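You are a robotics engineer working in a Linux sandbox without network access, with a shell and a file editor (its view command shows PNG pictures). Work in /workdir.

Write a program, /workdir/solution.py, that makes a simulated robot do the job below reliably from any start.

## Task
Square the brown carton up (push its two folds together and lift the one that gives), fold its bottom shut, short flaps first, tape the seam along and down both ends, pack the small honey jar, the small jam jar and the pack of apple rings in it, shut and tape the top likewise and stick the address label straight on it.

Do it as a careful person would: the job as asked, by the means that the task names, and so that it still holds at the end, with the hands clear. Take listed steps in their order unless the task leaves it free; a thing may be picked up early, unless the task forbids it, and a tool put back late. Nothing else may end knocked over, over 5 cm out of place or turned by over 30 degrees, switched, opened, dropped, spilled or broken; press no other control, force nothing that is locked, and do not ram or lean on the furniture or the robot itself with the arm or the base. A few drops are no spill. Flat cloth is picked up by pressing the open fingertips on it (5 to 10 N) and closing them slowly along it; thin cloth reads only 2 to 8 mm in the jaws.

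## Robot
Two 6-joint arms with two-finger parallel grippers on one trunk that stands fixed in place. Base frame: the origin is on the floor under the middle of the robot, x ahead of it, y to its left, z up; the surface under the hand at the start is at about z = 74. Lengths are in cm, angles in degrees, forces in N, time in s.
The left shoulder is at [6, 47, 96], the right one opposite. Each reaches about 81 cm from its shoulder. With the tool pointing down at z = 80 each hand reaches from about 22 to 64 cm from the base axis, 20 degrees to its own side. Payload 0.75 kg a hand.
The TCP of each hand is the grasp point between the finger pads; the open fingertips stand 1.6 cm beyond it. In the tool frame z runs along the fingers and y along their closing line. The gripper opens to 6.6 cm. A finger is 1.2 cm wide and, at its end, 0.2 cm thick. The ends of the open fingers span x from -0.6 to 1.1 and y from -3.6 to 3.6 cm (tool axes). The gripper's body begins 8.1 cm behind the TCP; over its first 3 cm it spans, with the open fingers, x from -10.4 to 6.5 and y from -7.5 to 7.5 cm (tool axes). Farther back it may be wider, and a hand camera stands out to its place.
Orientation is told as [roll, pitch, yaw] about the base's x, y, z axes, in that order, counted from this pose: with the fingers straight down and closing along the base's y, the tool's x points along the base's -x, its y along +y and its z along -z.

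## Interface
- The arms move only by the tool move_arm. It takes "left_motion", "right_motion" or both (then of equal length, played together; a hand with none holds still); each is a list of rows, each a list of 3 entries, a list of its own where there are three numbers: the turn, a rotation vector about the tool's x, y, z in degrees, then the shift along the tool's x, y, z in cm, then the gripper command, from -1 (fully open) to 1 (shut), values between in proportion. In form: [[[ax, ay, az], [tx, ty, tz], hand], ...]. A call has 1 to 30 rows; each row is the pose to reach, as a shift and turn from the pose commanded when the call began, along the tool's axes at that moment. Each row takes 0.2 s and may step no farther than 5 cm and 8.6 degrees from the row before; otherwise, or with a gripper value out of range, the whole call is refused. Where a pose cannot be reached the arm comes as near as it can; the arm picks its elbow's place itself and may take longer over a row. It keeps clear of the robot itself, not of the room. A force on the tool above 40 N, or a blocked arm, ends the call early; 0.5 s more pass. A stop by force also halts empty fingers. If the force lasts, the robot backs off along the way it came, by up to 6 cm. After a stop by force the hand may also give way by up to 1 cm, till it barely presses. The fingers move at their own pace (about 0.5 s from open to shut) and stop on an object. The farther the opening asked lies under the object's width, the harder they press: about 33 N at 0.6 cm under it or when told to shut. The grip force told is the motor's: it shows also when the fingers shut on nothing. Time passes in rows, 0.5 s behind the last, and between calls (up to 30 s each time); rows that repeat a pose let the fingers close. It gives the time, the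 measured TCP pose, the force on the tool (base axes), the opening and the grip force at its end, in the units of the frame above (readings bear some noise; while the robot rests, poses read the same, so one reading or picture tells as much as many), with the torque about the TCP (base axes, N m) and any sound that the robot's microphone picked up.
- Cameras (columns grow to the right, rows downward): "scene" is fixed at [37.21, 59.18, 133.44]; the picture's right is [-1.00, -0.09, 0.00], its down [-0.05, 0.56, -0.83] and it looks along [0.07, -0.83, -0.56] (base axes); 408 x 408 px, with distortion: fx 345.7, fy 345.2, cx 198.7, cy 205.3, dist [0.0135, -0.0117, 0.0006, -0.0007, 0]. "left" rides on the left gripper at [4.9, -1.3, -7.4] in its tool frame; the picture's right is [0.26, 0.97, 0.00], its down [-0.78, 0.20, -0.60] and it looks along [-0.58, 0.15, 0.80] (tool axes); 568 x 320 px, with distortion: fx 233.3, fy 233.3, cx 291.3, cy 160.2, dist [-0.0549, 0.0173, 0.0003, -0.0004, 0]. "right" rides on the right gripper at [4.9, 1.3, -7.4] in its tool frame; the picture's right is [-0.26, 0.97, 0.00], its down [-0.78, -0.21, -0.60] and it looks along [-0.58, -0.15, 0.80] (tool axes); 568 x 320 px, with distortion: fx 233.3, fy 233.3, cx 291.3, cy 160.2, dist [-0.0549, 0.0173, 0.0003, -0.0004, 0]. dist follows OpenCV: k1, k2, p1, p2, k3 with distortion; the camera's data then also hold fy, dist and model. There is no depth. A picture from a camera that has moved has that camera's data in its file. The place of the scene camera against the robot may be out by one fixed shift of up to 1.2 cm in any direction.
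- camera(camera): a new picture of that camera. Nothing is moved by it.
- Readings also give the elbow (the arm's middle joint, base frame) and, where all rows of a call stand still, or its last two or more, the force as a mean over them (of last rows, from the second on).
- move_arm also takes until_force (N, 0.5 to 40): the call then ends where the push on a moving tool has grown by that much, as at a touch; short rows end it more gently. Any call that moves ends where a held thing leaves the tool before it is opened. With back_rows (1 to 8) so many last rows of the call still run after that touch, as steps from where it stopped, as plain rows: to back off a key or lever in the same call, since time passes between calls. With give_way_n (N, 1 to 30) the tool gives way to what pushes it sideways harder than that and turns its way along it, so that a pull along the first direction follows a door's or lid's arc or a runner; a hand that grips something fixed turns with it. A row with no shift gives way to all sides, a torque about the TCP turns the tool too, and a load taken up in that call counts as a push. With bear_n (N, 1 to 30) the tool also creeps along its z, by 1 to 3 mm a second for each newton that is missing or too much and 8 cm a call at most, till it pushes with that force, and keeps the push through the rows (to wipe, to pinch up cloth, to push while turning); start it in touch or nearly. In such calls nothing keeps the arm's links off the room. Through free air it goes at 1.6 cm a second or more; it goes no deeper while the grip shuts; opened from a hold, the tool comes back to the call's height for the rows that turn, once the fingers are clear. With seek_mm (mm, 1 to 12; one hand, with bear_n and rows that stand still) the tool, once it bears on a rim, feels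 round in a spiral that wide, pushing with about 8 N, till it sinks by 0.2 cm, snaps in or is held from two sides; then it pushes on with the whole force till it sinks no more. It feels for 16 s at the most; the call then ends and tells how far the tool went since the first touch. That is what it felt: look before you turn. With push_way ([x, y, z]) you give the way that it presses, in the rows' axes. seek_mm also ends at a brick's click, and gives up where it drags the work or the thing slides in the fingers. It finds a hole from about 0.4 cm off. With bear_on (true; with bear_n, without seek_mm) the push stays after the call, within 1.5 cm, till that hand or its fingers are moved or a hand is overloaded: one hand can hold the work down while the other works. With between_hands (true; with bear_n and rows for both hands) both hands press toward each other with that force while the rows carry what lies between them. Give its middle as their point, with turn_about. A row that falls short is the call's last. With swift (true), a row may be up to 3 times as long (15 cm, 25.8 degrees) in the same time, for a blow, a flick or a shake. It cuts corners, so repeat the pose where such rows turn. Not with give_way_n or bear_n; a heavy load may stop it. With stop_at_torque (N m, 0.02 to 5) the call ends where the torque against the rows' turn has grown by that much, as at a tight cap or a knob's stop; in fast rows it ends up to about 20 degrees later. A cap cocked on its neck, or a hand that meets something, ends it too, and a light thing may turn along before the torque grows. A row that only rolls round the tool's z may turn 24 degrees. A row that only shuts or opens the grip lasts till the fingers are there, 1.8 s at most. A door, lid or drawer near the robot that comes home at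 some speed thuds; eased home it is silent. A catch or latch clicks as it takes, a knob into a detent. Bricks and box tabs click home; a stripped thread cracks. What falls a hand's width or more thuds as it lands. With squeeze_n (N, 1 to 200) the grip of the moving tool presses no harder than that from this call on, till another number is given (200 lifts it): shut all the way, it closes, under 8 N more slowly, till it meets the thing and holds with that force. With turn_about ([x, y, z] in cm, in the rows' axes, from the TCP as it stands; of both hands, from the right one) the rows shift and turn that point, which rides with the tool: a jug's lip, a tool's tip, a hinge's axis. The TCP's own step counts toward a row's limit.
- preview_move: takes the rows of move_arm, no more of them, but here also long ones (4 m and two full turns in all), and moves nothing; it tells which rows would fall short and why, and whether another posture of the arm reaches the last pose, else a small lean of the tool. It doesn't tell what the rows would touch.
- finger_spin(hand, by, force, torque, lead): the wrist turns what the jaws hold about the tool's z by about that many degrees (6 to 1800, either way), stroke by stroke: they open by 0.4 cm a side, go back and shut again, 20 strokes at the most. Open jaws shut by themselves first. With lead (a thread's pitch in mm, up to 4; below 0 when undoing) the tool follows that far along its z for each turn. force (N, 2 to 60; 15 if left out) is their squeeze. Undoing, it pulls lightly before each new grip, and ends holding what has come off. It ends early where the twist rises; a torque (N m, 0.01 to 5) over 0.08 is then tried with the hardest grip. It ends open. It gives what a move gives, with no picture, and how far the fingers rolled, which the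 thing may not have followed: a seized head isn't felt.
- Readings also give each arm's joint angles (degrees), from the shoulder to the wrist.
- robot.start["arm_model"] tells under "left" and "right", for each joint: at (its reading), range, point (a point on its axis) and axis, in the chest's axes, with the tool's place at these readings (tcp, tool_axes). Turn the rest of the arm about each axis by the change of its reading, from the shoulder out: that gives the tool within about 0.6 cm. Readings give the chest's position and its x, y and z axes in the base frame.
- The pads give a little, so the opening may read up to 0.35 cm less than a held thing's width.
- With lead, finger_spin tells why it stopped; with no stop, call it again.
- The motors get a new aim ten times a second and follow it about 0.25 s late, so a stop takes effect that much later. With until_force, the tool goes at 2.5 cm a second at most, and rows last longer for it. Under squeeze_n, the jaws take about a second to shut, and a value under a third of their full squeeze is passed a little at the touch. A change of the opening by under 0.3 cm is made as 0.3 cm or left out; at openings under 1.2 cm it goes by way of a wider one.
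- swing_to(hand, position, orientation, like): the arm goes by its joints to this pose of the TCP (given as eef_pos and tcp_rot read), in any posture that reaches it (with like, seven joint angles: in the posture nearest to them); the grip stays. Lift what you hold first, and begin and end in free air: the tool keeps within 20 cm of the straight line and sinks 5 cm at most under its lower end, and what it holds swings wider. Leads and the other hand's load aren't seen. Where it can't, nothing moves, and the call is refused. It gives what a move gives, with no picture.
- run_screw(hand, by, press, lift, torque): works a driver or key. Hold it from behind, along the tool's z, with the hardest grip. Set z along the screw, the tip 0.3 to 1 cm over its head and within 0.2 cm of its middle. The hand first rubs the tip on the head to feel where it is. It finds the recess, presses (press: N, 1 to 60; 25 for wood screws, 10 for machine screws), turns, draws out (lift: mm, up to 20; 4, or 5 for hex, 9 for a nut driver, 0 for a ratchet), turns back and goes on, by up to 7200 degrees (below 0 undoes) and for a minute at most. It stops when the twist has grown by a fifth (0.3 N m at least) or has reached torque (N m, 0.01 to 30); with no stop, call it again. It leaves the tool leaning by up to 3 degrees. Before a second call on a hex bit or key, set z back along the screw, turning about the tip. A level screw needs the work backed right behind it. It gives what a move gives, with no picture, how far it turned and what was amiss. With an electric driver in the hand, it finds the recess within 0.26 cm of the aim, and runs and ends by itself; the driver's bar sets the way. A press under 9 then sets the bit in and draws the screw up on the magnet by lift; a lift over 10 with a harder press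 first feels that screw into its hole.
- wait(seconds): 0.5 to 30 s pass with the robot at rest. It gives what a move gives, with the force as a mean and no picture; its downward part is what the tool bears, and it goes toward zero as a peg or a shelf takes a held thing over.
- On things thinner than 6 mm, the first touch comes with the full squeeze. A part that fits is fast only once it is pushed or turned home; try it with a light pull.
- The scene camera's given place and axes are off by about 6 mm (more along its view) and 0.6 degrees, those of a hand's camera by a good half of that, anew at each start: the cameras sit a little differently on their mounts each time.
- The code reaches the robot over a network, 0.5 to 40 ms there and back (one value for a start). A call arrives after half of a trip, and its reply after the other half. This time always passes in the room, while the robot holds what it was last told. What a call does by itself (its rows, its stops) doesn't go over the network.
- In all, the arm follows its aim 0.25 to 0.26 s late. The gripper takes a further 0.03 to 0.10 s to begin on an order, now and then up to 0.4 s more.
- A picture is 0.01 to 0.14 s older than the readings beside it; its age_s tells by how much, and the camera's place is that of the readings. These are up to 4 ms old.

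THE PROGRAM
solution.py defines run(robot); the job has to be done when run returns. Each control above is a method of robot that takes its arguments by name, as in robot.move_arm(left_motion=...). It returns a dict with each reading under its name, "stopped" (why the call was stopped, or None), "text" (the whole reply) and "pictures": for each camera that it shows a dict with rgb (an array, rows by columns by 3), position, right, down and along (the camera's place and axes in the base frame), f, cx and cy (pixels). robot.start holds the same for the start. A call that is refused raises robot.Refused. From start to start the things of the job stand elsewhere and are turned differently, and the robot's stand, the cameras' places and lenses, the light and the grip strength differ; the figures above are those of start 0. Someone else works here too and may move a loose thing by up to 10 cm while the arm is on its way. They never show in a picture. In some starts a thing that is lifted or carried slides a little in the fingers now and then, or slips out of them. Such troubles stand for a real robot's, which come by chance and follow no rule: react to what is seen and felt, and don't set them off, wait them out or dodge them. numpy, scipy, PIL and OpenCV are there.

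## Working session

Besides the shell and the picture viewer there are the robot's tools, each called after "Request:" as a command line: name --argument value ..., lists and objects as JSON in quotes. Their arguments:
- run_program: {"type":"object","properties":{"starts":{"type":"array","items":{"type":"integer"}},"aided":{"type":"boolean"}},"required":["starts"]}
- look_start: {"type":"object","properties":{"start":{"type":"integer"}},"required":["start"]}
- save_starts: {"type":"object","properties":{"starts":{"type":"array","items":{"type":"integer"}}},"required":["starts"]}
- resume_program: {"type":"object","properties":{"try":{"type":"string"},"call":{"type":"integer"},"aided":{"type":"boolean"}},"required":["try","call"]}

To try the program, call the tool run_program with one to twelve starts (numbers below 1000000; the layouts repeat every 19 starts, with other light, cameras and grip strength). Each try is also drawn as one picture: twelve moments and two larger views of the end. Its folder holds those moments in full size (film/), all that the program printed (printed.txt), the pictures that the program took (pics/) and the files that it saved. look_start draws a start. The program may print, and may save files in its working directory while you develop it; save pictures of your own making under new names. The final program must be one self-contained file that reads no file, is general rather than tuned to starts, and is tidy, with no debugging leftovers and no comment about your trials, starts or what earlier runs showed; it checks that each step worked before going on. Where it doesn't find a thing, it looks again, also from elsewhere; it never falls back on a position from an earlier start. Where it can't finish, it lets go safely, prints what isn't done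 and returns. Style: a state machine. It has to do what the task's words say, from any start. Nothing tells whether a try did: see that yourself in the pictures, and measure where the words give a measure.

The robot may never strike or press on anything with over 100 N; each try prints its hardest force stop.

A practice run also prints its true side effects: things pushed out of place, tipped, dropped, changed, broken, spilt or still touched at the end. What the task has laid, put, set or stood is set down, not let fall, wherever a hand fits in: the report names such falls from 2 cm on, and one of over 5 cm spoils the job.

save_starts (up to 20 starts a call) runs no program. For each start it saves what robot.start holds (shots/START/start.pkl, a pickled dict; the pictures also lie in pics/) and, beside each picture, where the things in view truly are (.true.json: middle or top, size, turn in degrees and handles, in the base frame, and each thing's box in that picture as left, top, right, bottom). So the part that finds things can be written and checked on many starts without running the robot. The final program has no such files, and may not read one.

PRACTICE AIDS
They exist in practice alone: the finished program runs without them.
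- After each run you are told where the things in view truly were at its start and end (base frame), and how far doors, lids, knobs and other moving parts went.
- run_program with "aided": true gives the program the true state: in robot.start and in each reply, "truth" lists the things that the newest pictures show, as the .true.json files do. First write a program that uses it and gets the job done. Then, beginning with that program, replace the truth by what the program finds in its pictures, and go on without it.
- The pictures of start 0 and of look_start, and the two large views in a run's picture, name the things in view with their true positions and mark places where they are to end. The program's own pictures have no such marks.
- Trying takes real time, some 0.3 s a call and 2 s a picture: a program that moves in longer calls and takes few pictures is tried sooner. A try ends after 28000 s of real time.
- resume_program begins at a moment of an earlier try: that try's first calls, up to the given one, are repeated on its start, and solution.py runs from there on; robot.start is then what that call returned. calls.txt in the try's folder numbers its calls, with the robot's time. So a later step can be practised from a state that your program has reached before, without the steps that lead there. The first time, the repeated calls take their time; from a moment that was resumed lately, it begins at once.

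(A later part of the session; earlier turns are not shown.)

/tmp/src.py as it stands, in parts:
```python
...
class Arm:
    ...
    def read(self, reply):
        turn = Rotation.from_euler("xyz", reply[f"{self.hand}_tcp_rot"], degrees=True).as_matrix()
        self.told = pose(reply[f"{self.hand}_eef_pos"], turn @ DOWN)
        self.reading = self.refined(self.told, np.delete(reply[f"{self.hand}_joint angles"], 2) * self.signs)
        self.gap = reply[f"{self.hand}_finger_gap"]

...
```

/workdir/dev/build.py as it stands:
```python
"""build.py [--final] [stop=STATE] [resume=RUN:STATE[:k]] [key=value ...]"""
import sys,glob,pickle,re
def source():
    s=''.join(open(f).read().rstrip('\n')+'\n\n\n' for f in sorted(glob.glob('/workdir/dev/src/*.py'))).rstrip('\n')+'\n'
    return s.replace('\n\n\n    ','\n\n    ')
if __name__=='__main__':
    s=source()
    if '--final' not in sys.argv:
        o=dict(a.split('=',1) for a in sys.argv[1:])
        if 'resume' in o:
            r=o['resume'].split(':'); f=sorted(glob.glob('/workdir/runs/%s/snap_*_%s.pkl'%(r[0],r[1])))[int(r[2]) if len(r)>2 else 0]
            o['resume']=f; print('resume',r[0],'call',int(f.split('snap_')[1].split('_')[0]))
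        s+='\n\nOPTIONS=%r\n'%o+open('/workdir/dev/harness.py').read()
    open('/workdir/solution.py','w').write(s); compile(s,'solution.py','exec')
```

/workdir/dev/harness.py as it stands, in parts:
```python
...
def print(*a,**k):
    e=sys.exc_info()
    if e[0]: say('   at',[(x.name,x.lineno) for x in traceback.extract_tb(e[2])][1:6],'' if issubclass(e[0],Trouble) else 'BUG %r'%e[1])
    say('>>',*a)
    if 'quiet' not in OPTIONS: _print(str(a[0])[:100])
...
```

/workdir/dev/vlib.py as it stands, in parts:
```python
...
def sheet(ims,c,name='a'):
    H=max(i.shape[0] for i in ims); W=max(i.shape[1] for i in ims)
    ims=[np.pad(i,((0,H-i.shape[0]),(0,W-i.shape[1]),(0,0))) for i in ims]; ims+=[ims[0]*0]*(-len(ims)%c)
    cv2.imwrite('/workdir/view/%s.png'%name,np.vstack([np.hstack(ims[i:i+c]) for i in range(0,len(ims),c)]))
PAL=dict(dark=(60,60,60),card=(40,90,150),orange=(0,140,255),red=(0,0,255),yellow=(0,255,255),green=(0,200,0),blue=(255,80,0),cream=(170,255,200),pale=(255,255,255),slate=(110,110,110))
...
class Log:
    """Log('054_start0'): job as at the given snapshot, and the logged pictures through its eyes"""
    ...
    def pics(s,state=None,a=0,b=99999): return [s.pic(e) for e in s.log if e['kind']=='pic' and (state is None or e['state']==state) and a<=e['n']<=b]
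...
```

```bash
cd /workdir; cat > /tmp/a.py <<'E'
exec(open('/workdir/dev/vlib.py').read())
g=Log('069_start32','take_stock',0)
P=g.pics('take_stock',95,111)
print([p.white for p in P], g.job.eyes.white)
def cl(p):
    im=np.full(p.rgb.shape,(128,0,128),float)
    for n in('pale','slate','dark','card','cream','orange','red','yellow','green','blue'):
        a=p.maps[n][...,None]/255; im=im*(1-a)+a*np.array(PAL[n])
    return im.astype('uint8')
sheet([x for p in P for x in (p.rgb[...,::-1].astype('uint8'),cl(p))][:8],2)
E
python3 /tmp/a.py
```

```text
[array([149.96, 143.84, 124.48], dtype=float32), array([618.93, 127.69,  18.12], dtype=float32), array([618.91, 127.68,  18.12], dtype=float32), array([618.93, 127.68,  18.12], dtype=float32), array([618.93, 127.69,  18.12], dtype=float32)] {'scene': array([151.2 , 145.03, 125.52], dtype=float32), 'left': array([248.25,  51.21,   7.27], dtype=float32), 'right': array([140.67, 127.91, 109.29], dtype=float32)}
```

View /workdir/runs/069_start32/p007_left_survey.png

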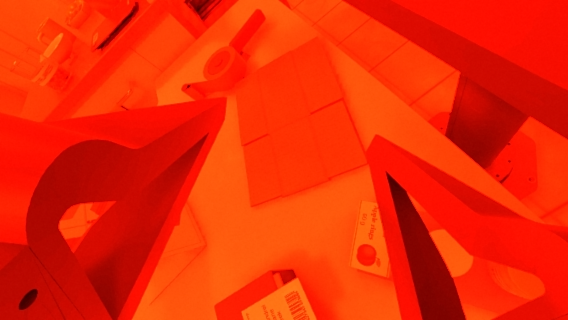

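```bash
cd /workdir; cat > /tmp/a.py <<'E'
import glob,cv2,numpy as np
for f in sorted(glob.glob('/workdir/runs/069_start32/p*_left_*.png'))[:40]:
    im=cv2.imread(f)[...,::-1]; print(f.split('/')[-1],im.reshape(-1,3).mean(0).round(),np.percentile(im.reshape(-1,3),95,axis=0))
print()
# all runs: pictures with strong casts
import collections
for d in sorted(glob.glob('/workdir/runs/069_start*')):
    for cam in('scene','left','right'):
        M=[]
        for f in sorted(glob.glob(d+'/p*_%s_*.png'%cam))[:60]:
            im=cv2.imread(f)[::4,::4,::-1].reshape(-1,3); M.append(im.mean(0))
        M=np.array(M); r=np.log(M[:,0]/M[:,2]); print(d[-7:],cam,len(M),'logRB min/med/max',r.min().round(2),np.median(r).round(2),r.max().round(2),'lum',M.mean(1).min().round(),M.mean(1).max().round())
E
python3 /tmp/a.py
```

```text
p007_left_survey.png [238.  40.   4.] [255.  90.  15.]
p013_left_survey.png [238.  39.   4.] [255.  84.  13.]
p017_left_survey.png [238.  41.   4.] [255.  90.  14.]
p020_left_survey.png [241.  41.   4.] [255.  91.  14.]
p024_left_survey.png [234.  41.   5.] [255.  91.  15.]
p027_left_survey.png [228.  38.   4.] [255.  85.  13.]
p030_left_survey.png [238.  42.   5.] [255.  95.  16.]
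p033_left_survey.png [233.  38.   4.] [255.  85.  13.]
p036_left_survey.png [241.  41.   4.] [255.  91.  14.]
p099_left_take_stock.png [239.  42.   5.] [255.  92.  15.]
p103_left_take_stock.png [232.  43.   5.] [255.  85.  13.]
p107_left_take_stock.png [239.  42.   5.] [255.  93.  15.]
p111_left_take_stock.png [238.  40.   4.] [255.  87.  14.]
p117_left_take_stock.png [239.  41.   5.] [255.  90.  15.]
p121_left_take_stock.png [242.  45.   6.] [255.  97.  17.]
p125_left_take_stock.png [241.  47.   6.] [255. 104.  18.]
p128_left_take_stock.png [238.  44.   5.] [255.  94.  15.]
p133_left_take_stock.png [241.  48.   6.] [255.   101.05  18.  ]
p136_left_take_stock.png [239.  44.   5.] [255.  93.  16.]
p139_left_take_stock.png [234.  51.   7.] [255.  92.  15.]
p142_left_take_stock.png [239.  43.   5.] [255.  93.  15.]
p148_left_take_stock.png [239.  42.   5.] [255.  91.  15.]
p152_left_take_stock.png [237.  48.   6.] [255.  93.  15.]
p156_left_take_stock.png [237.  44.   5.] [255.  92.  15.]
p160_left_take_stock.png [239.  44.   5.] [255.  92.  15.]
p168_left_take_stock.png [237.  45.   5.] [255.  91.  15.]
p172_left_take_stock.png [239.  44.   5.] [255.  91.  15.]
p176_left_take_stock.png [234.  42.   5.] [255.  99.  17.]
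p180_left_take_stock.png [241.  42.   5.] [255.  95.  16.]
p187_left_take_stock.png [237.  44.   5.] [255.  97.  16.]
p191_left_take_stock.png [235.  43.   5.] [255.  87.  14.]
p195_left_take_stock.png [236.  42.   5.] [255.  92.  15.]
p199_left_take_stock.png [235.  38.   4.] [255.  86.  13.]
p207_left_take_stock.png [240.  49.   6.] [255.  97.  16.]
p212_left_take_stock.png [238.  55.   8.] [255.  98.  17.]
p216_left_take_stock.png [238.  44.   5.] [255.  90.  15.]
p220_left_take_stock.png [240.  47.   6.] [255.  97.  16.]
p227_left_take_stock.png [237.  41.   5.] [255.  92.  15.]
p231_left_take_stock.png [241.  55.   7.] [255. 100.  17.]
p234_left_take_stock.png [237.  41.   5.] [255.  85.  13.]

start17 scene 60 logRB min/med/max 0.26 0.3 0.32 lum 101.0 118.0
start17 left 60 logRB min/med/max 0.22 0.35 0.42 lum 78.0 120.0
start17 right 57 logRB min/med/max 0.29 0.4 0.5 lum 67.0 99.0
start19 scene 60 logRB min/med/max 0.23 0.26 0.29 lum 112.0 136.0
start19 left 60 logRB min/med/max 0.2 0.3 0.4 lum 87.0 129.0
start19 right 55 logRB min/med/max 0.29 0.38 0.46 lum 88.0 118.0
start20 scene 60 logRB min/med/max 0.28 0.31 0.33 lum 93.0 104.0
start20 left 60 logRB min/med/max 0.18 0.24 0.36 lum 65.0 111.0
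start20 right 26 logRB min/med/max 0.23 0.26 0.32 lum 81.0 107.0
start21 scene 60 logRB min/med/max 0.3 0.32 0.35 lum 85.0 110.0
start21 left 60 logRB min/med/max 0.23 0.28 0.38 lum 60.0 105.0
start21 right 52 logRB min/med/max 0.33 0.36 0.46 lum 72.0 105.0
start22 scene 60 logRB min/med/max 0.28 0.31 0.33 lum 92.0 109.0
start22 left 60 logRB min/med/max 0.19 0.3 0.41 lum 66.0 102.0
start22 right 53 logRB min/med/max 0.23 0.32 0.39 lum 87.0 125.0
start23 scene 60 logRB min/med/max 0.22 0.27 0.3 lum 77.0 100.0
start23 left 60 logRB min/med/max 0.27 0.36 0.43 lum 60.0 96.0
start23 right 60 logRB min/med/max 0.17 0.31 0.37 lum 58.0 93.0
start28 scene 60 logRB min/med/max 0.2 0.21 0.23 lum 101.0 107.0
start28 left 60 logRB min/med/max 0.25 0.3 0.4 lum 66.0 104.0
start28 right 46 logRB min/med/max 0.27 0.29 0.46 lum 56.0 84.0
start29 scene 60 logRB min/med/max 0.32 0.33 0.35 lum 86.0 97.0
start29 left 55 logRB min/med/max 0.26 0.28 0.42 lum 75.0 96.0
start29 right 60 logRB min/med/max 0.29 0.34 0.55 lum 48.0 97.0
start30 scene 60 logRB min/med/max 0.23 0.24 0.25 lum 93.0 100.0
start30 left 60 logRB min/med/max 0.22 0.34 0.44 lum 62.0 104.0
start30 right 54 logRB min/med/max 0.25 0.38 0.46 lum 61.0 85.0
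start32 scene 52 logRB min/med/max 0.27 0.27 0.27 lum 87.0 92.0
start32 left 60 logRB min/med/max 3.44 3.84 4.13 lum 90.0 101.0
start32 right 13 logRB min/med/max 0.36 0.41 0.48 lum 59.0 82.0
start35 scene 60 logRB min/med/max 0.13 0.14 0.14 lum 100.0 104.0
start35 left 60 logRB min/med/max 0.09 0.13 0.26 lum 77.0 103.0
start35 right 60 logRB min/med/max 0.1 0.18 0.27 lum 81.0 120.0
_start6 scene 60 logRB min/med/max 0.22 0.23 0.26 lum 79.0 84.0
_start6 left 60 logRB min/med/max 0.18 0.24 0.38 lum 58.0 83.0
_start6 right 60 logRB min/med/max 0.32 0.36 0.45 lum 50.0 91.0
```

```bash
cd /workdir; cat > /tmp/a.py <<'E'
import glob,cv2,numpy as np,pickle
s=pickle.load(open('/workdir/runs/069_start32/start.pkl','rb'))
ims=[]
for c in('left','right'):
    d=s['pictures'][c]; print(c,{k:v for k,v in d.items() if k!='rgb'}); im=np.array(d['rgb']); print(im.reshape(-1,3).mean(0)); ims.append(im[...,::-1])
t=pickle.load(open('/workdir/shots/13/start.pkl','rb'))
ims2=[np.array(t['pictures'][c]['rgb'])[...,::-1] for c in('left','right')]
cv2.imwrite('/workdir/view/a.png',np.vstack([np.hstack(ims),np.hstack(ims2)]))
E
python3 /tmp/a.py
```

```text
left {'position': array([ 30.81,  20.74, 112.36]), 'right': array([-0.2554,  0.9669,  0.0093]), 'down': array([0.7808, 0.2005, 0.5917]), 'along': array([ 0.5702,  0.1584, -0.8061]), 'f': 233.3, 'cx': 291.3, 'cy': 160.2, 'fy': 233.3, 'dist': array([-0.0549,  0.0173,  0.0003, -0.0004,  0.    ]), 'model': 'radial', 'age_s': 0.042}
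[233.46926166  52.53513424   6.87194652]
right {'position': array([ 29.89,  -5.55, 103.83]), 'right': array([ 0.254 ,  0.9671, -0.0135]), 'down': array([ 0.781 , -0.1969,  0.5927]), 'along': array([ 0.5705, -0.161 , -0.8054]), 'f': 233.3, 'cx': 291.3, 'cy': 160.2, 'fy': 233.3, 'dist': array([-0.0549,  0.0173,  0.0003, -0.0004,  0.    ]), 'model': 'radial', 'age_s': 0.021}
[94.75825814 80.54681448 63.36322623]
```

View /workdir/view/a.png

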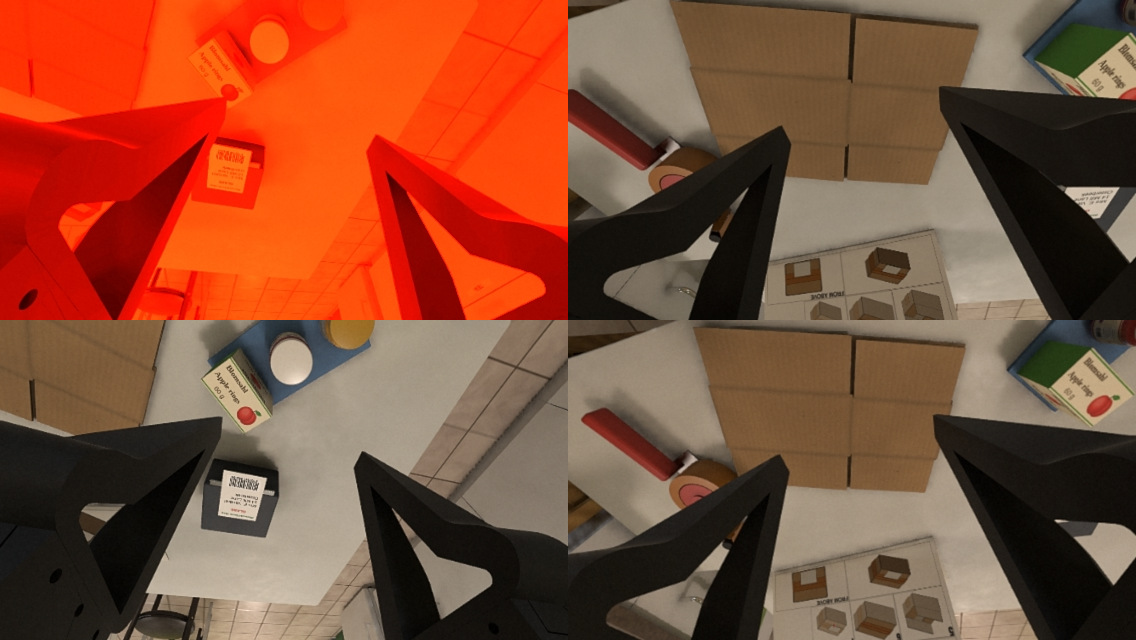

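Request:
save_starts --starts '[100,101,102,103,104,105,106,107,108,109,110,111,112,113,114,115,116,117,118,119]'

```text
shots/100: start.pkl, pics/000_scene.true.json, pics/000_right.true.json, pics/000_left.true.json
shots/101: start.pkl, pics/000_scene.true.json, pics/000_right.true.json, pics/000_left.true.json
shots/102: start.pkl, pics/000_scene.true.json, pics/000_right.true.json, pics/000_left.true.json
shots/103: start.pkl, pics/000_scene.true.json, pics/000_right.true.json, pics/000_left.true.json
shots/104: start.pkl, pics/000_scene.true.json, pics/000_right.true.json, pics/000_left.true.json
shots/105: start.pkl, pics/000_scene.true.json, pics/000_right.true.json, pics/000_left.true.json
shots/106: start.pkl, pics/000_scene.true.json, pics/000_right.true.json, pics/000_left.true.json
shots/107: start.pkl, pics/000_scene.true.json, pics/000_right.true.json, pics/000_left.true.json
shots/108: start.pkl, pics/000_scene.true.json, pics/000_right.true.json, pics/000_left.true.json
shots/109: start.pkl, pics/000_scene.true.json, pics/000_right.true.json, pics/000_left.true.json
shots/110: start.pkl, pics/000_scene.true.json, pics/000_right.true.json, pics/000_left.true.json
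shots/111: start.pkl, pics/000_scene.true.json, pics/000_right.true.json, pics/000_left.true.json
shots/112: start.pkl, pics/000_scene.true.json, pics/000_right.true.json, pics/000_left.true.json
shots/113: start.pkl, pics/000_scene.true.json, pics/000_right.true.json, pics/000_left.true.json
shots/114: start.pkl, pics/000_scene.true.json, pics/000_right.true.json, pics/000_left.true.json
shots/115: start.pkl, pics/000_scene.true.json, pics/000_right.true.json, pics/000_left.true.json
shots/116: start.pkl, pics/000_scene.true.json, pics/000_right.true.json, pics/000_left.true.json
shots/117: start.pkl, pics/000_scene.true.json, pics/000_right.true.json, pics/000_left.true.json
shots/118: start.pkl, pics/000_scene.true.json, pics/000_right.true.json, pics/000_left.true.json
shots/119: start.pkl, pics/000_scene.true.json, pics/000_right.true.json, pics/000_left.true.json
```

Request:
save_starts --starts '[120,121,122,123,124,125,126,127,128,129,130,131,132,133,134,135,136,137,138,139]'

```text
shots/120: start.pkl, pics/000_scene.true.json, pics/000_right.true.json, pics/000_left.true.json
shots/121: start.pkl, pics/000_scene.true.json, pics/000_right.true.json, pics/000_left.true.json
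shots/122: start.pkl, pics/000_scene.true.json, pics/000_right.true.json, pics/000_left.true.json
shots/123: start.pkl, pics/000_scene.true.json, pics/000_right.true.json, pics/000_left.true.json
shots/124: start.pkl, pics/000_scene.true.json, pics/000_right.true.json, pics/000_left.true.json
shots/125: start.pkl, pics/000_scene.true.json, pics/000_right.true.json, pics/000_left.true.json
shots/126: start.pkl, pics/000_scene.true.json, pics/000_right.true.json, pics/000_left.true.json
shots/127: start.pkl, pics/000_scene.true.json, pics/000_right.true.json, pics/000_left.true.json
shots/128: start.pkl, pics/000_scene.true.json, pics/000_right.true.json, pics/000_left.true.json
shots/129: start.pkl, pics/000_scene.true.json, pics/000_right.true.json, pics/000_left.true.json
shots/130: start.pkl, pics/000_scene.true.json, pics/000_right.true.json, pics/000_left.true.json
shots/131: start.pkl, pics/000_scene.true.json, pics/000_right.true.json, pics/000_left.true.json
shots/132: start.pkl, pics/000_scene.true.json, pics/000_right.true.json, pics/000_left.true.json
shots/133: start.pkl, pics/000_scene.true.json, pics/000_right.true.json, pics/000_left.true.json
shots/134: start.pkl, pics/000_scene.true.json, pics/000_right.true.json, pics/000_left.true.json
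shots/135: start.pkl, pics/000_scene.true.json, pics/000_right.true.json, pics/000_left.true.json
shots/136: start.pkl, pics/000_scene.true.json, pics/000_right.true.json, pics/000_left.true.json
shots/137: start.pkl, pics/000_scene.true.json, pics/000_right.true.json, pics/000_left.true.json
shots/138: start.pkl, pics/000_scene.true.json, pics/000_right.true.json, pics/000_left.true.json
shots/139: start.pkl, pics/000_scene.true.json, pics/000_right.true.json, pics/000_left.true.json
```

Request:
save_starts --starts '[140,141,142,143,144,145,146,147,148,149,150,151,152,153,154,155,156,157,158,159]'

```text
shots/140: start.pkl, pics/000_scene.true.json, pics/000_right.true.json, pics/000_left.true.json
shots/141: start.pkl, pics/000_scene.true.json, pics/000_right.true.json, pics/000_left.true.json
shots/142: start.pkl, pics/000_scene.true.json, pics/000_right.true.json, pics/000_left.true.json
shots/143: start.pkl, pics/000_scene.true.json, pics/000_right.true.json, pics/000_left.true.json
shots/144: start.pkl, pics/000_scene.true.json, pics/000_right.true.json, pics/000_left.true.json
shots/145: start.pkl, pics/000_scene.true.json, pics/000_right.true.json, pics/000_left.true.json
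shots/146: start.pkl, pics/000_scene.true.json, pics/000_right.true.json, pics/000_left.true.json
shots/147: start.pkl, pics/000_scene.true.json, pics/000_right.true.json, pics/000_left.true.json
shots/148: start.pkl, pics/000_scene.true.json, pics/000_right.true.json, pics/000_left.true.json
shots/149: start.pkl, pics/000_scene.true.json, pics/000_right.true.json, pics/000_left.true.json
shots/150: start.pkl, pics/000_scene.true.json, pics/000_right.true.json, pics/000_left.true.json
shots/151: start.pkl, pics/000_scene.true.json, pics/000_right.true.json, pics/000_left.true.json
shots/152: start.pkl, pics/000_scene.true.json, pics/000_right.true.json, pics/000_left.true.json
shots/153: start.pkl, pics/000_scene.true.json, pics/000_right.true.json, pics/000_left.true.json
shots/154: start.pkl, pics/000_scene.true.json, pics/000_right.true.json, pics/000_left.true.json
shots/155: start.pkl, pics/000_scene.true.json, pics/000_right.true.json, pics/000_left.true.json
shots/156: start.pkl, pics/000_scene.true.json, pics/000_right.true.json, pics/000_left.true.json
shots/157: start.pkl, pics/000_scene.true.json, pics/000_right.true.json, pics/000_left.true.json
shots/158: start.pkl, pics/000_scene.true.json, pics/000_right.true.json, pics/000_left.true.json
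shots/159: start.pkl, pics/000_scene.true.json, pics/000_right.true.json, pics/000_left.true.json
```

```bash
cd /workdir; cat > dev/casts.py <<'E'
import glob,cv2,numpy as np,pickle,os
out=[]
for d in sorted(glob.glob('/workdir/shots/*'),key=lambda d:int(d.split('/')[-1])):
    s=pickle.load(open(d+'/start.pkl','rb')); n=int(d.split('/')[-1])
    for c in('scene','left','right'):
        im=np.array(s['pictures'][c]['rgb']).reshape(-1,3).astype(float); m=im.mean(0)
        out.append((np.log(m[0]/m[1]),np.log(m[1]/m[2]),m.mean(),(im.max(1)>=254).mean(),n,c))
A=np.array([o[:4] for o in out]); print(len(out)//3,'starts'); print(np.percentile(A,[0,1,5,50,95,99,100],axis=0).round(2))
for o in out:
    if abs(o[0]-.12)>.15 or abs(o[1]-.17)>.17 or o[3]>.05 or o[2]<45 or o[2]>150: print(o[4],o[5],'L',o[4]%19,np.round(o[:4],2))
E
python3 dev/casts.py
```

```text
79 starts
[[-2.0000e-02  9.0000e-02  6.7640e+01  0.0000e+00]
 [ 3.0000e-02  1.0000e-01  7.4010e+01  0.0000e+00]
 [ 6.0000e-02  1.2000e-01  8.5800e+01  0.0000e+00]
 [ 1.1000e-01  1.8000e-01  1.0653e+02  0.0000e+00]
 [ 1.6000e-01  2.4000e-01  1.3072e+02  1.0000e-02]
 [ 1.9000e-01  2.6000e-01  1.4418e+02  7.0000e-02]
 [ 2.3000e-01  3.0000e-01  1.5381e+02  2.8000e-01]]
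3 left L 3 [6.0000e-02 1.1000e-01 1.3761e+02 6.0000e-02]
7 left L 7 [9.0000e-02 1.6000e-01 1.5381e+02 2.8000e-01]
103 scene L 8 [9.0000e-02 1.8000e-01 1.3486e+02 1.0000e-01]
104 left L 9 [1.7000e-01 2.2000e-01 1.3111e+02 8.0000e-02]
134 left L 1 [1.0000e-01 1.7000e-01 1.3776e+02 6.0000e-02]
```

```bash
cd /workdir; for s in 21 28 29; do echo "=== $s"; grep -v "moved " runs/069_start$s/full.txt | cut -c1-170 | awk '/hand_over>/{f=1} f' | head -16; done
```

```text
=== 21
432 19m hand_over>assess
437 19m assess>turn_round true(32.3 -20.4 -34.5)(90 1 0 -0 -0)
450 20m turn_round>assess
455 20m assess>take_stock LOST honey true(37.9 -17.1 -49.1)(90 1 0 0 -0)
472 20m take_stock>assess
477 20m assess>choose_good true(37.9 -17.1 -49.1)(90 1 0 0 -0)
477 20m choose_good>hand_over
490 21m hand_over>assess
495 21m assess>take_stock LOST pack true(37.9 -17.1 -49.1)(90 1 0 0 -0)
512 21m take_stock>assess
517 21m assess>choose_good true(37.9 -17.1 -49.1)(90 1 0 0 -0)
517 21m choose_good>hand_over
530 22m hand_over>assess
535 22m assess>choose_good true(37.9 -17.0 -49.2)(90 1 0 0 -0)
535 22m choose_good>hand_over
548 22m hand_over>assess
=== 28
414 19m hand_over>assess
419 20m assess>take_stock LOST honey true(39.1 -16.9 -50.8)(90 -0 0 0 -0)
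435 20m take_stock>assess ERR tape(0.1 -0.3 -2.8) ERR pack(-0.0 -0.9 1.4)
440 20m assess>choose_good true(39.1 -16.9 -50.8)(90 -0 0 0 -0)
440 20m choose_good>hand_over
453 21m hand_over>assess
458 21m assess>take_stock LOST pack true(39.1 -16.9 -50.8)(90 -0 0 0 -0)
476 21m take_stock>assess ERR tape(0.1 -0.3 -2.8)
481 21m assess>choose_good true(39.1 -16.9 -50.8)(90 -0 0 0 -0)
481 21m choose_good>hand_over
494 22m hand_over>assess
499 22m assess>choose_good true(39.1 -16.9 -50.8)(90 -0 0 0 -0)
499 22m choose_good>hand_over
512 22m hand_over>assess
517 22m assess>choose_good true(39.1 -16.9 -50.8)(90 -0 0 0 -0)
517 22m choose_good>hand_over
=== 29
483 21m hand_over>assess
488 21m assess>choose_good true(38.6 -17.0 -50.1)(90 0 -0 -0 0)
488 21m choose_good>put_in
   at [('put_in', 1962), ('pick', 1903), ('close_look', 1304)] 
>> put_in: the honey jar had to be looked for anew
509 22m put_in>recover
509 22m recover>assess
514 22m assess>choose_good true(38.6 -17.0 -50.1)(90 0 -0 -0 0)
514 22m choose_good>put_in
   at [('put_in', 1962), ('pick', 1903), ('close_look', 1304)] 
>> put_in: the honey jar had to be looked for anew
537 22m put_in>recover
537 22m recover>assess
542 22m assess>choose_good true(38.6 -17.0 -50.1)(90 0 -0 -0 0)
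542 22m choose_good>put_in
   at [('put_in', 1962), ('pick', 1903), ('close_look', 1304)] 
```

```bash
cd /workdir; grep -v "moved " runs/069_start20/full.txt | cut -c1-190 | head -70
```

```text
71 2m survey>take_stock off(-0.2 0.5 0.4)
106 3m take_stock>assess
111 4m assess>align true(46.4 -19.9 -111.8 2.0)
120 4m align>assess
125 4m assess>align true(42.9 -20.8 -75.5 2.0)
134 5m align>assess
139 5m assess>align true(42.3 -18.2 -48.7 2.0)
139 5m align>square
  !! 152 square:1573 row 12 (left hand):  at 48 N
154 6m square>overbend cf123/137(-0.4 0.5 0.2 -5.7) cf126/136(0.5 -0.3 7.2 -0.8)
165 6m overbend>assess
170 6m assess>align true(43.8 -19.3 -49.2 32.5)
170 6m align>square
  !! 182 square:1573 row 16 (left hand):  at 40 N
184 7m square>overbend cf130/131(-0.1 0.5 0.8 7.0) cf109/133(0.6 -0.9 2.9 7.1)
  !! 186 overbend:1583 row 10 (left hand): the arm was blocked; the commanded pose is now the measured one
195 8m overbend>assess
200 8m assess>align true(43.1 -17.9 -50.7 32.1)
200 8m align>square
213 9m square>overbend cf126/135(-0.2 0.3 0.6 10.0) cf138/135(-0.3 -0.0 0.8 7.1)
224 9m overbend>assess
229 10m assess>take_stock LOST jam,pack true(37.7 -8.9 -57.3 30.9)
247 10m take_stock>assess ERR board(4.1 -5.4 -16.9) ERR honey(2.0 -6.3 0.0)
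252 10m assess>align true(37.7 -8.9 -57.3 30.9)
252 10m align>square
  !! 263 square:1573 left hand out of reach, approached as far as the arm can: row 26 (row 26: the arm would meet the robot's body; short by 0.1 cm and
  !! 264 square:1573 left hand out of reach, approached as far as the arm can: row 1 (row 1: the arm would meet the robot's body; short by 0.2 cm and 7
  !! 265 square:1573 left hand out of reach, approached as far as the arm can: row 1 (row 1: the arm would meet the robot's body; short by 0.3 cm and 7
  !! 266 square:1573 left hand out of reach, approached as far as the arm can: row 1 (row 1: the arm would meet the robot's body; short by 0.2 cm and 7
   at [('square', 1573), ('lift', 1557), ('move', 428)] 
>> square: the move is cut short again and again
266 11m square>recover cf108/134(0.0 0.2 -1.4 6.9)
276 11m recover>assess
281 11m assess>take_stock LOST pack true(37.4 -9.3 -60.2 45.0)
297 12m take_stock>assess ERR board(3.7 -6.0 -17.9) ERR honey(1.5 -6.8 0.0) ERR jam(-0.2 -0.5 0.0)
302 12m assess>take_stock LOST pack true(37.4 -9.3 -60.2 45.0)
319 12m take_stock>assess ERR board(3.7 -6.0 -17.9) ERR honey(1.5 -6.8 0.0) ERR jam(-0.2 -0.5 0.0)
324 13m assess>align true(37.4 -9.3 -60.2 45.0)
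324 13m align>square
335 13m square>overbend cf109/137(0.4 -0.1 0.7 4.5) cf106/142(0.4 -0.5 -0.1 4.7)
347 14m overbend>assess
352 14m assess>take_stock LOST jam true(38.0 -8.3 -63.4 91.0)
370 14m take_stock>assess ERR board(3.3 -6.6 -16.9) ERR pack(-0.3 -0.6 0.7) ERR honey(-0.3 -13.8 0.0)
375 15m assess>stand_up true(38.0 -8.3 -63.4 91.0)
394 15m stand_up>assess
399 15m assess>take_stock LOST honey true(38.1 -15.4 -50.4)(105 0 1 0 1)
   at [('take_stock', 1460), ('find_things', 1295)] 
>> take_stock: not found: honey jar
453 16m take_stock>recover ERR board(3.3 -6.6 -16.9) ERR pack(-0.3 -0.6 0.7) ERR honey(-0.3 -13.8 0.0)
453 16m recover>assess
453 16m assess>take_stock LOST honey
   at [('take_stock', 1460), ('find_things', 1295)] 
>> take_stock: not found: honey jar
509 18m take_stock>recover ERR board(3.3 -6.6 -16.9) ERR pack(-0.3 -0.6 0.7) ERR honey(-0.3 -13.8 0.0)
509 18m recover>assess
509 18m assess>take_stock LOST honey
   at [('take_stock', 1460), ('find_things', 1295)] 
>> take_stock: not found: honey jar
559 19m take_stock>recover ERR board(3.3 -6.6 -16.9) ERR pack(-0.3 -0.6 0.7) ERR honey(-0.3 -13.8 0.0)
559 19m recover>assess
559 19m assess>take_stock LOST honey
   at [('take_stock', 1460), ('find_things', 1295)] 
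>> take_stock: not found: honey jar
611 20m take_stock>recover ERR board(3.3 -6.6 -16.9) ERR pack(-0.3 -0.6 0.7) ERR honey(-0.3 -13.8 0.0)
611 20m recover>assess
611 20m assess>take_stock LOST honey
   at [('take_stock', 1460), ('find_things', 1295)] 
>> take_stock: not found: honey jar
665 22m take_stock>recover ERR board(3.3 -6.6 -16.9) ERR pack(-0.3 -0.6 0.7) ERR honey(-0.3 -13.8 0.0)
665 22m recover>assess
```

```bash
cd /workdir; cat dev/calls.py; python3 dev/calls.py 069_start20 146 166; ls runs/069_start20/p1[4-7]*
```

```text
"""calls.py RUN_startS a b [hands]: per call: goal tip, miss, force, load"""
exec(open('/workdir/dev/vlib.py').read()); exec(open('/workdir/dev/report.py').read())
lg=Log(sys.argv[1]); job=lg.job; a,b=int(sys.argv[2]),int(sys.argv[3]); hands=[h for h in HANDS if h[0] in (sys.argv[4] if len(sys.argv)>4 else 'lr')]
for i,e in enumerate(lg.log):
    if a<=e['n']<=b and e['kind']!='pic':
        s='%d %s %s'%(e['n'],e['kind'][:4],e['who'][0] if e['who'] else '')
        nx=e if 'tool' in e else lg.log[min(i+1,len(lg.log)-1)]
        for h in hands:
            job.arms[h].read(e['last']); M=job.arms[h].tool; G=nx['goal'][h]; t=apply(M,(0,0,TIP))
            s+=' | %s %s miss%s F%s ff%s g%.1f'%(h[0],f1(t),f1(t-apply(G,(0,0,TIP))),f0(e['last'][h+'_force']),f0(nx['load'][h][:3]),e['last'][h+'_finger_gap'])
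        print(s)
146 move square:1548 | l (30.2 -4.2 74.1) miss(-0.0 0.2 -0.2) F(-4 9 8) ff(0 0 -2) g4.0 | r (54.3 -32.0 74.3) miss(-0.2 0.0 -0.1) F(-12 -3 12) ff(0 0 -2) g4.0
147 move square:1549 | l (30.6 -5.0 74.2) miss(0.0 0.0 0.0) F(-7 14 8) ff(1 -2 -2) g4.0 | r (53.8 -31.2 74.3) miss(0.1 -0.0 -0.1) F(16 -3 1) ff(-3 4 -1) g4.0
148 move lift:1557 | l (30.4 -4.9 74.1) miss(-0.3 0.0 -0.0) F(-11 11 8) ff(7 -8 -2) g4.0 | r (53.1 -30.8 74.4) miss(-0.7 0.4 -0.1) F(26 -12 -1) ff(-14 16 0) g4.0
149 move lift:1557 | l (30.3 -4.9 74.1) miss(-0.3 0.0 -0.0) F(-15 21 6) ff(7 -8 -2) g4.0 | r (52.9 -30.7 76.0) miss(-0.2 -0.3 -0.5) F(26 -12 -2) ff(-12 14 0) g4.0
150 move lift:1557 | l (30.3 -4.9 74.1) miss(-0.3 0.0 -0.0) F(-9 10 6) ff(5 -6 -2) g4.0 | r (51.3 -28.6 82.8) miss(0.3 -0.7 0.1) F(18 -5 3) ff(-4 5 -1) g4.0
152 move lift:1557 | l (31.6 -6.6 74.3) miss(0.0 0.0 0.0) F(-3 6 4) ff(0 0 0) g4.0 | r (51.5 -29.1 84.9) miss(0.0 0.0 0.0) F(0 -2 0) ff(0 0 0) g4.0
153 move lift:1557 | l (35.9 -11.5 75.7) miss(-0.1 -0.4 1.0) F(-4 11 4) ff(1 -2 0) g4.0 | r (51.1 -27.5 88.3) miss(-0.0 0.6 0.8) F(9 2 4) ff(-3 3 -5) g4.0
155 move overbend:1582 | l (35.9 -11.5 75.7) miss(-0.1 -0.4 1.0) F(-4 11 3) ff(1 -2 0) g4.0 | r (50.6 -27.1 88.4) miss(-0.0 0.5 0.8) F(8 2 6) ff(-2 2 -8) g4.0
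156 move overbend:1583 | l (32.5 -7.0 103.3) miss(-0.0 0.1 0.6) F(0 -0 -4) ff(0 0 0) g4.0 | r (50.1 -26.9 88.1) miss(-0.5 0.7 0.5) F(5 3 1) ff(-2 2 -8) g4.0
157 move overbend:1584 | l (32.5 -7.0 103.7) miss(-0.0 0.1 1.0) F(2 -2 -2) ff(0 0 0) g4.0 | r (42.9 -18.8 82.4) miss(-0.3 0.4 -0.3) F(2 2 4) ff(-1 2 -8) g4.0
158 wait overbend:1585 | l (32.5 -7.0 104.0) miss(-0.1 0.1 1.3) F(1 -3 -2) ff(0 0 0) g4.0 | r (42.8 -18.9 82.3) miss(-0.5 0.4 -0.4) F(1 -0 3) ff(-1 2 -8) g4.0
159 move overbend:1586 | l (32.4 -7.1 104.1) miss(-0.1 0.0 1.4) F(2 -4 -0) ff(0 0 0) g4.0 | r (48.2 -24.6 99.1) miss(0.1 0.1 0.4) F(-1 -0 -5) ff(0 0 0) g4.0
160 swin travel:1113 | l (26.9 1.3 123.7) miss(0.4 -1.0 -2.4) F(-0 0 -5) ff(0 0 0) g4.0 | r (48.2 -24.6 99.2) miss(0.0 0.1 0.5) F(-1 -0 -4) ff(0 0 0) g4.0
161 swin travel:1113 | l (38.7 12.1 112.3) miss(0.1 -0.1 -0.2) F(0 -0 3) ff(0 0 0) g4.0 | r (48.2 -24.6 99.3) miss(0.1 0.2 0.6) F(-0 0 -4) ff(0 0 0) g4.0
162 swin travel:1113 | l (48.8 29.0 112.1) miss(0.1 -0.0 -0.4) F(2 -1 3) ff(0 0 0) g4.0 | r (48.2 -24.5 99.4) miss(0.0 0.3 0.7) F(6 5 -0) ff(0 0 0) g4.0
163 move park:1144 | l (48.7 29.1 112.2) miss(0.0 0.1 -0.3) F(9 -0 1) ff(0 0 0) g6.6 | r (48.2 -24.5 99.4) miss(0.0 0.3 0.7) F(6 6 -0) ff(0 0 0) g4.0
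164 swin travel:1113 | l (48.7 29.1 112.2) miss(-0.0 0.1 -0.3) F(8 0 0) ff(0 0 0) g6.6 | r (41.5 -38.2 102.2) miss(0.3 -0.1 -1.3) F(9 -0 -1) ff(0 0 0) g4.0
165 move park:1144 | l (48.7 29.1 112.3) miss(-0.0 0.1 -0.3) F(7 -1 -1) ff(0 0 0) g6.6 | r (41.1 -38.2 103.5) miss(-0.1 -0.1 -0.1) F(10 -1 -0) ff(0 0 0) g6.6
runs/069_start20/p144_scene_square.png
runs/069_start20/p151_scene_square.png
runs/069_start20/p154_scene_square.png
runs/069_start20/p166_scene_assess.png
runs/069_start20/p168_left_assess.png
runs/069_start20/p170_right_assess.png
runs/069_start20/p175_scene_square.png
```

```bash
cd /workdir; cat > dev/sheet.py <<'E'
"""sheet.py RUN cols scale n1 n2 ... [crop=x0,y0,x1,y1] -> view/a.png"""
import sys,glob,cv2,numpy as np
run,c,s=sys.argv[1],int(sys.argv[2]),float(sys.argv[3]); crop=None; ims=[]
for a in sys.argv[4:]:
    if a.startswith('crop='): crop=[int(x) for x in a[5:].split(',')] if a[5:] else None; continue
    r=run
    if ':' in a: r,a=a.split(':')
    f=glob.glob('/workdir/runs/%s/p%03d_*'%(r,int(a)))[0] if a.isdigit() else glob.glob('/workdir/runs/%s/%s'%(r,a))[0]
    im=cv2.imread(f)
    if crop: im=im[crop[1]:crop[3],crop[0]:crop[2]]
    im=cv2.resize((255*(im/255)**.8).astype('uint8'),None,fx=s,fy=s,interpolation=cv2.INTER_CUBIC); cv2.putText(im,f.split('/')[-1][:22],(3,13),0,.45,(0,255,255),1); ims.append(im)
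H=max(i.shape[0] for i in ims); W=max(i.shape[1] for i in ims)
ims=[np.pad(i,((0,H-i.shape[0]),(0,W-i.shape[1]),(0,0))) for i in ims]; ims+=[ims[0]*0]*(-len(ims)%c)
cv2.imwrite('/workdir/view/a.png',np.vstack([np.hstack(ims[i:i+c]) for i in range(0,len(ims),c)]))
E
python3 dev/sheet.py 069_start20 3 1.15 151 154 166 181 184 196;  python3 dev/calls.py 069_start20 180 190; python3 dev/calls.py 069_start20 209 219
```

```text
180 move lift:1557 | l (32.1 -6.0 74.1) miss(0.0 0.0 -0.0) F(1 -5 8) ff(2 -2 -2) g4.0 | r (52.0 -28.8 82.2) miss(-0.3 0.2 -0.4) F(14 -1 1) ff(-4 5 -1) g4.0
182 move lift:1557 | l (35.0 -10.0 74.4) miss(0.0 0.0 0.0) F(0 0 3) ff(0 0 0) g4.0 | r (52.0 -29.1 85.5) miss(0.0 0.0 0.0) F(-2 -1 -0) ff(0 0 0) g4.0
183 move lift:1557 | l (37.7 -12.5 75.8) miss(0.4 -0.4 1.2) F(-4 12 3) ff(1 -2 0) g4.0 | r (52.3 -28.6 87.4) miss(-0.1 0.6 -0.2) F(11 4 -1) ff(-3 3 -5) g4.0
185 move overbend:1582 | l (37.8 -12.5 75.8) miss(0.4 -0.4 1.2) F(-4 10 3) ff(1 -2 0) g4.0 | r (51.6 -28.5 87.1) miss(-0.3 0.2 -0.5) F(11 5 -0) ff(-2 2 -8) g4.0
186 move overbend:1583 | l (34.9 -9.1 83.4) miss(0.0 0.0 0.0) F(-1 1 -1) ff(0 0 0) g4.0 | r (51.6 -28.2 87.7) miss(-0.4 0.5 0.1) F(-1 -0 0) ff(-2 2 -8) g4.0
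187 move overbend:1583 | l (33.6 -8.1 103.2) miss(-0.3 0.1 0.5) F(0 0 -5) ff(0 0 0) g4.0 | r (51.6 -28.2 87.7) miss(-0.4 0.5 0.1) F(-0 1 1) ff(-2 2 -8) g4.0
188 move overbend:1584 | l (33.5 -8.1 103.6) miss(-0.4 0.1 0.9) F(2 -3 -3) ff(0 0 0) g4.0 | r (44.7 -20.1 82.4) miss(0.1 0.1 -0.4) F(1 -0 4) ff(-1 2 -8) g4.0
189 wait overbend:1585 | l (33.5 -8.1 103.9) miss(-0.4 0.0 1.2) F(2 -4 -3) ff(0 0 0) g4.0 | r (44.6 -20.1 82.2) miss(-0.0 0.1 -0.5) F(1 0 2) ff(-1 2 -8) g4.0
190 move overbend:1586 | l (33.5 -8.1 104.1) miss(-0.4 0.0 1.4) F(2 -3 -0) ff(0 0 0) g4.0 | r (49.8 -25.7 98.7) miss(0.3 0.1 0.0) F(-1 -1 -6) ff(0 0 0) g4.0
209 move lift:1557 | l (31.8 -4.3 74.2) miss(-0.0 0.0 -0.0) F(-3 2 3) ff(3 -3 -2) g4.0 | r (50.8 -27.4 81.9) miss(-0.6 0.6 -0.8) F(9 2 -2) ff(-4 5 -1) g4.0
211 move lift:1557 | l (38.4 -12.5 74.5) miss(-0.1 0.1 -0.2) F(-7 14 6) ff(1 -2 0) g4.0 | r (53.2 -30.6 86.0) miss(-0.5 0.4 -1.2) F(13 5 -1) ff(-3 3 -5) g4.0
212 move lift:1557 | l (39.4 -13.8 74.5) miss(-0.1 -0.0 -0.1) F(-8 15 7) ff(1 -2 0) g4.0 | r (53.4 -31.0 86.3) miss(-0.6 0.3 -1.2) F(11 5 -1) ff(-3 3 -5) g4.0
214 move overbend:1582 | l (39.4 -13.8 74.5) miss(-0.1 -0.0 -0.1) F(-6 12 5) ff(1 -2 0) g4.0 | r (52.8 -30.7 86.1) miss(-0.7 -0.0 -1.5) F(12 4 -2) ff(-2 2 -8) g4.0
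215 move overbend:1583 | l (35.9 -9.8 101.6) miss(-0.2 -0.1 -1.0) F(1 -0 -5) ff(0 0 0) g4.0 | r (52.6 -30.7 86.1) miss(-0.9 0.0 -1.5) F(10 4 -2) ff(-2 2 -8) g4.0
216 move overbend:1584 | l (35.8 -9.8 102.1) miss(-0.3 -0.1 -0.6) F(2 -2 -3) ff(0 0 0) g4.0 | r (46.0 -22.3 81.6) miss(-0.5 -0.2 -1.1) F(2 -2 3) ff(-1 2 -8) g4.0
217 wait overbend:1585 | l (35.8 -9.8 102.4) miss(-0.3 -0.1 -0.3) F(2 -4 -2) ff(0 0 0) g4.0 | r (45.9 -22.4 81.5) miss(-0.6 -0.3 -1.2) F(2 -3 4) ff(-1 2 -8) g4.0
218 move overbend:1586 | l (35.8 -9.8 102.6) miss(-0.3 -0.1 -0.1) F(2 -3 -1) ff(0 0 0) g4.0 | r (51.1 -27.7 98.2) miss(-0.0 0.1 -0.5) F(-1 -1 -6) ff(0 0 0) g4.0
219 swin travel:1113 | l (47.2 9.1 102.4) miss(0.3 -0.1 -3.1) F(1 -2 -3) ff(0 0 0) g4.0 | r (51.1 -27.7 98.3) miss(-0.0 0.1 -0.4) F(0 -0 -5) ff(0 0 0) g4.0
```

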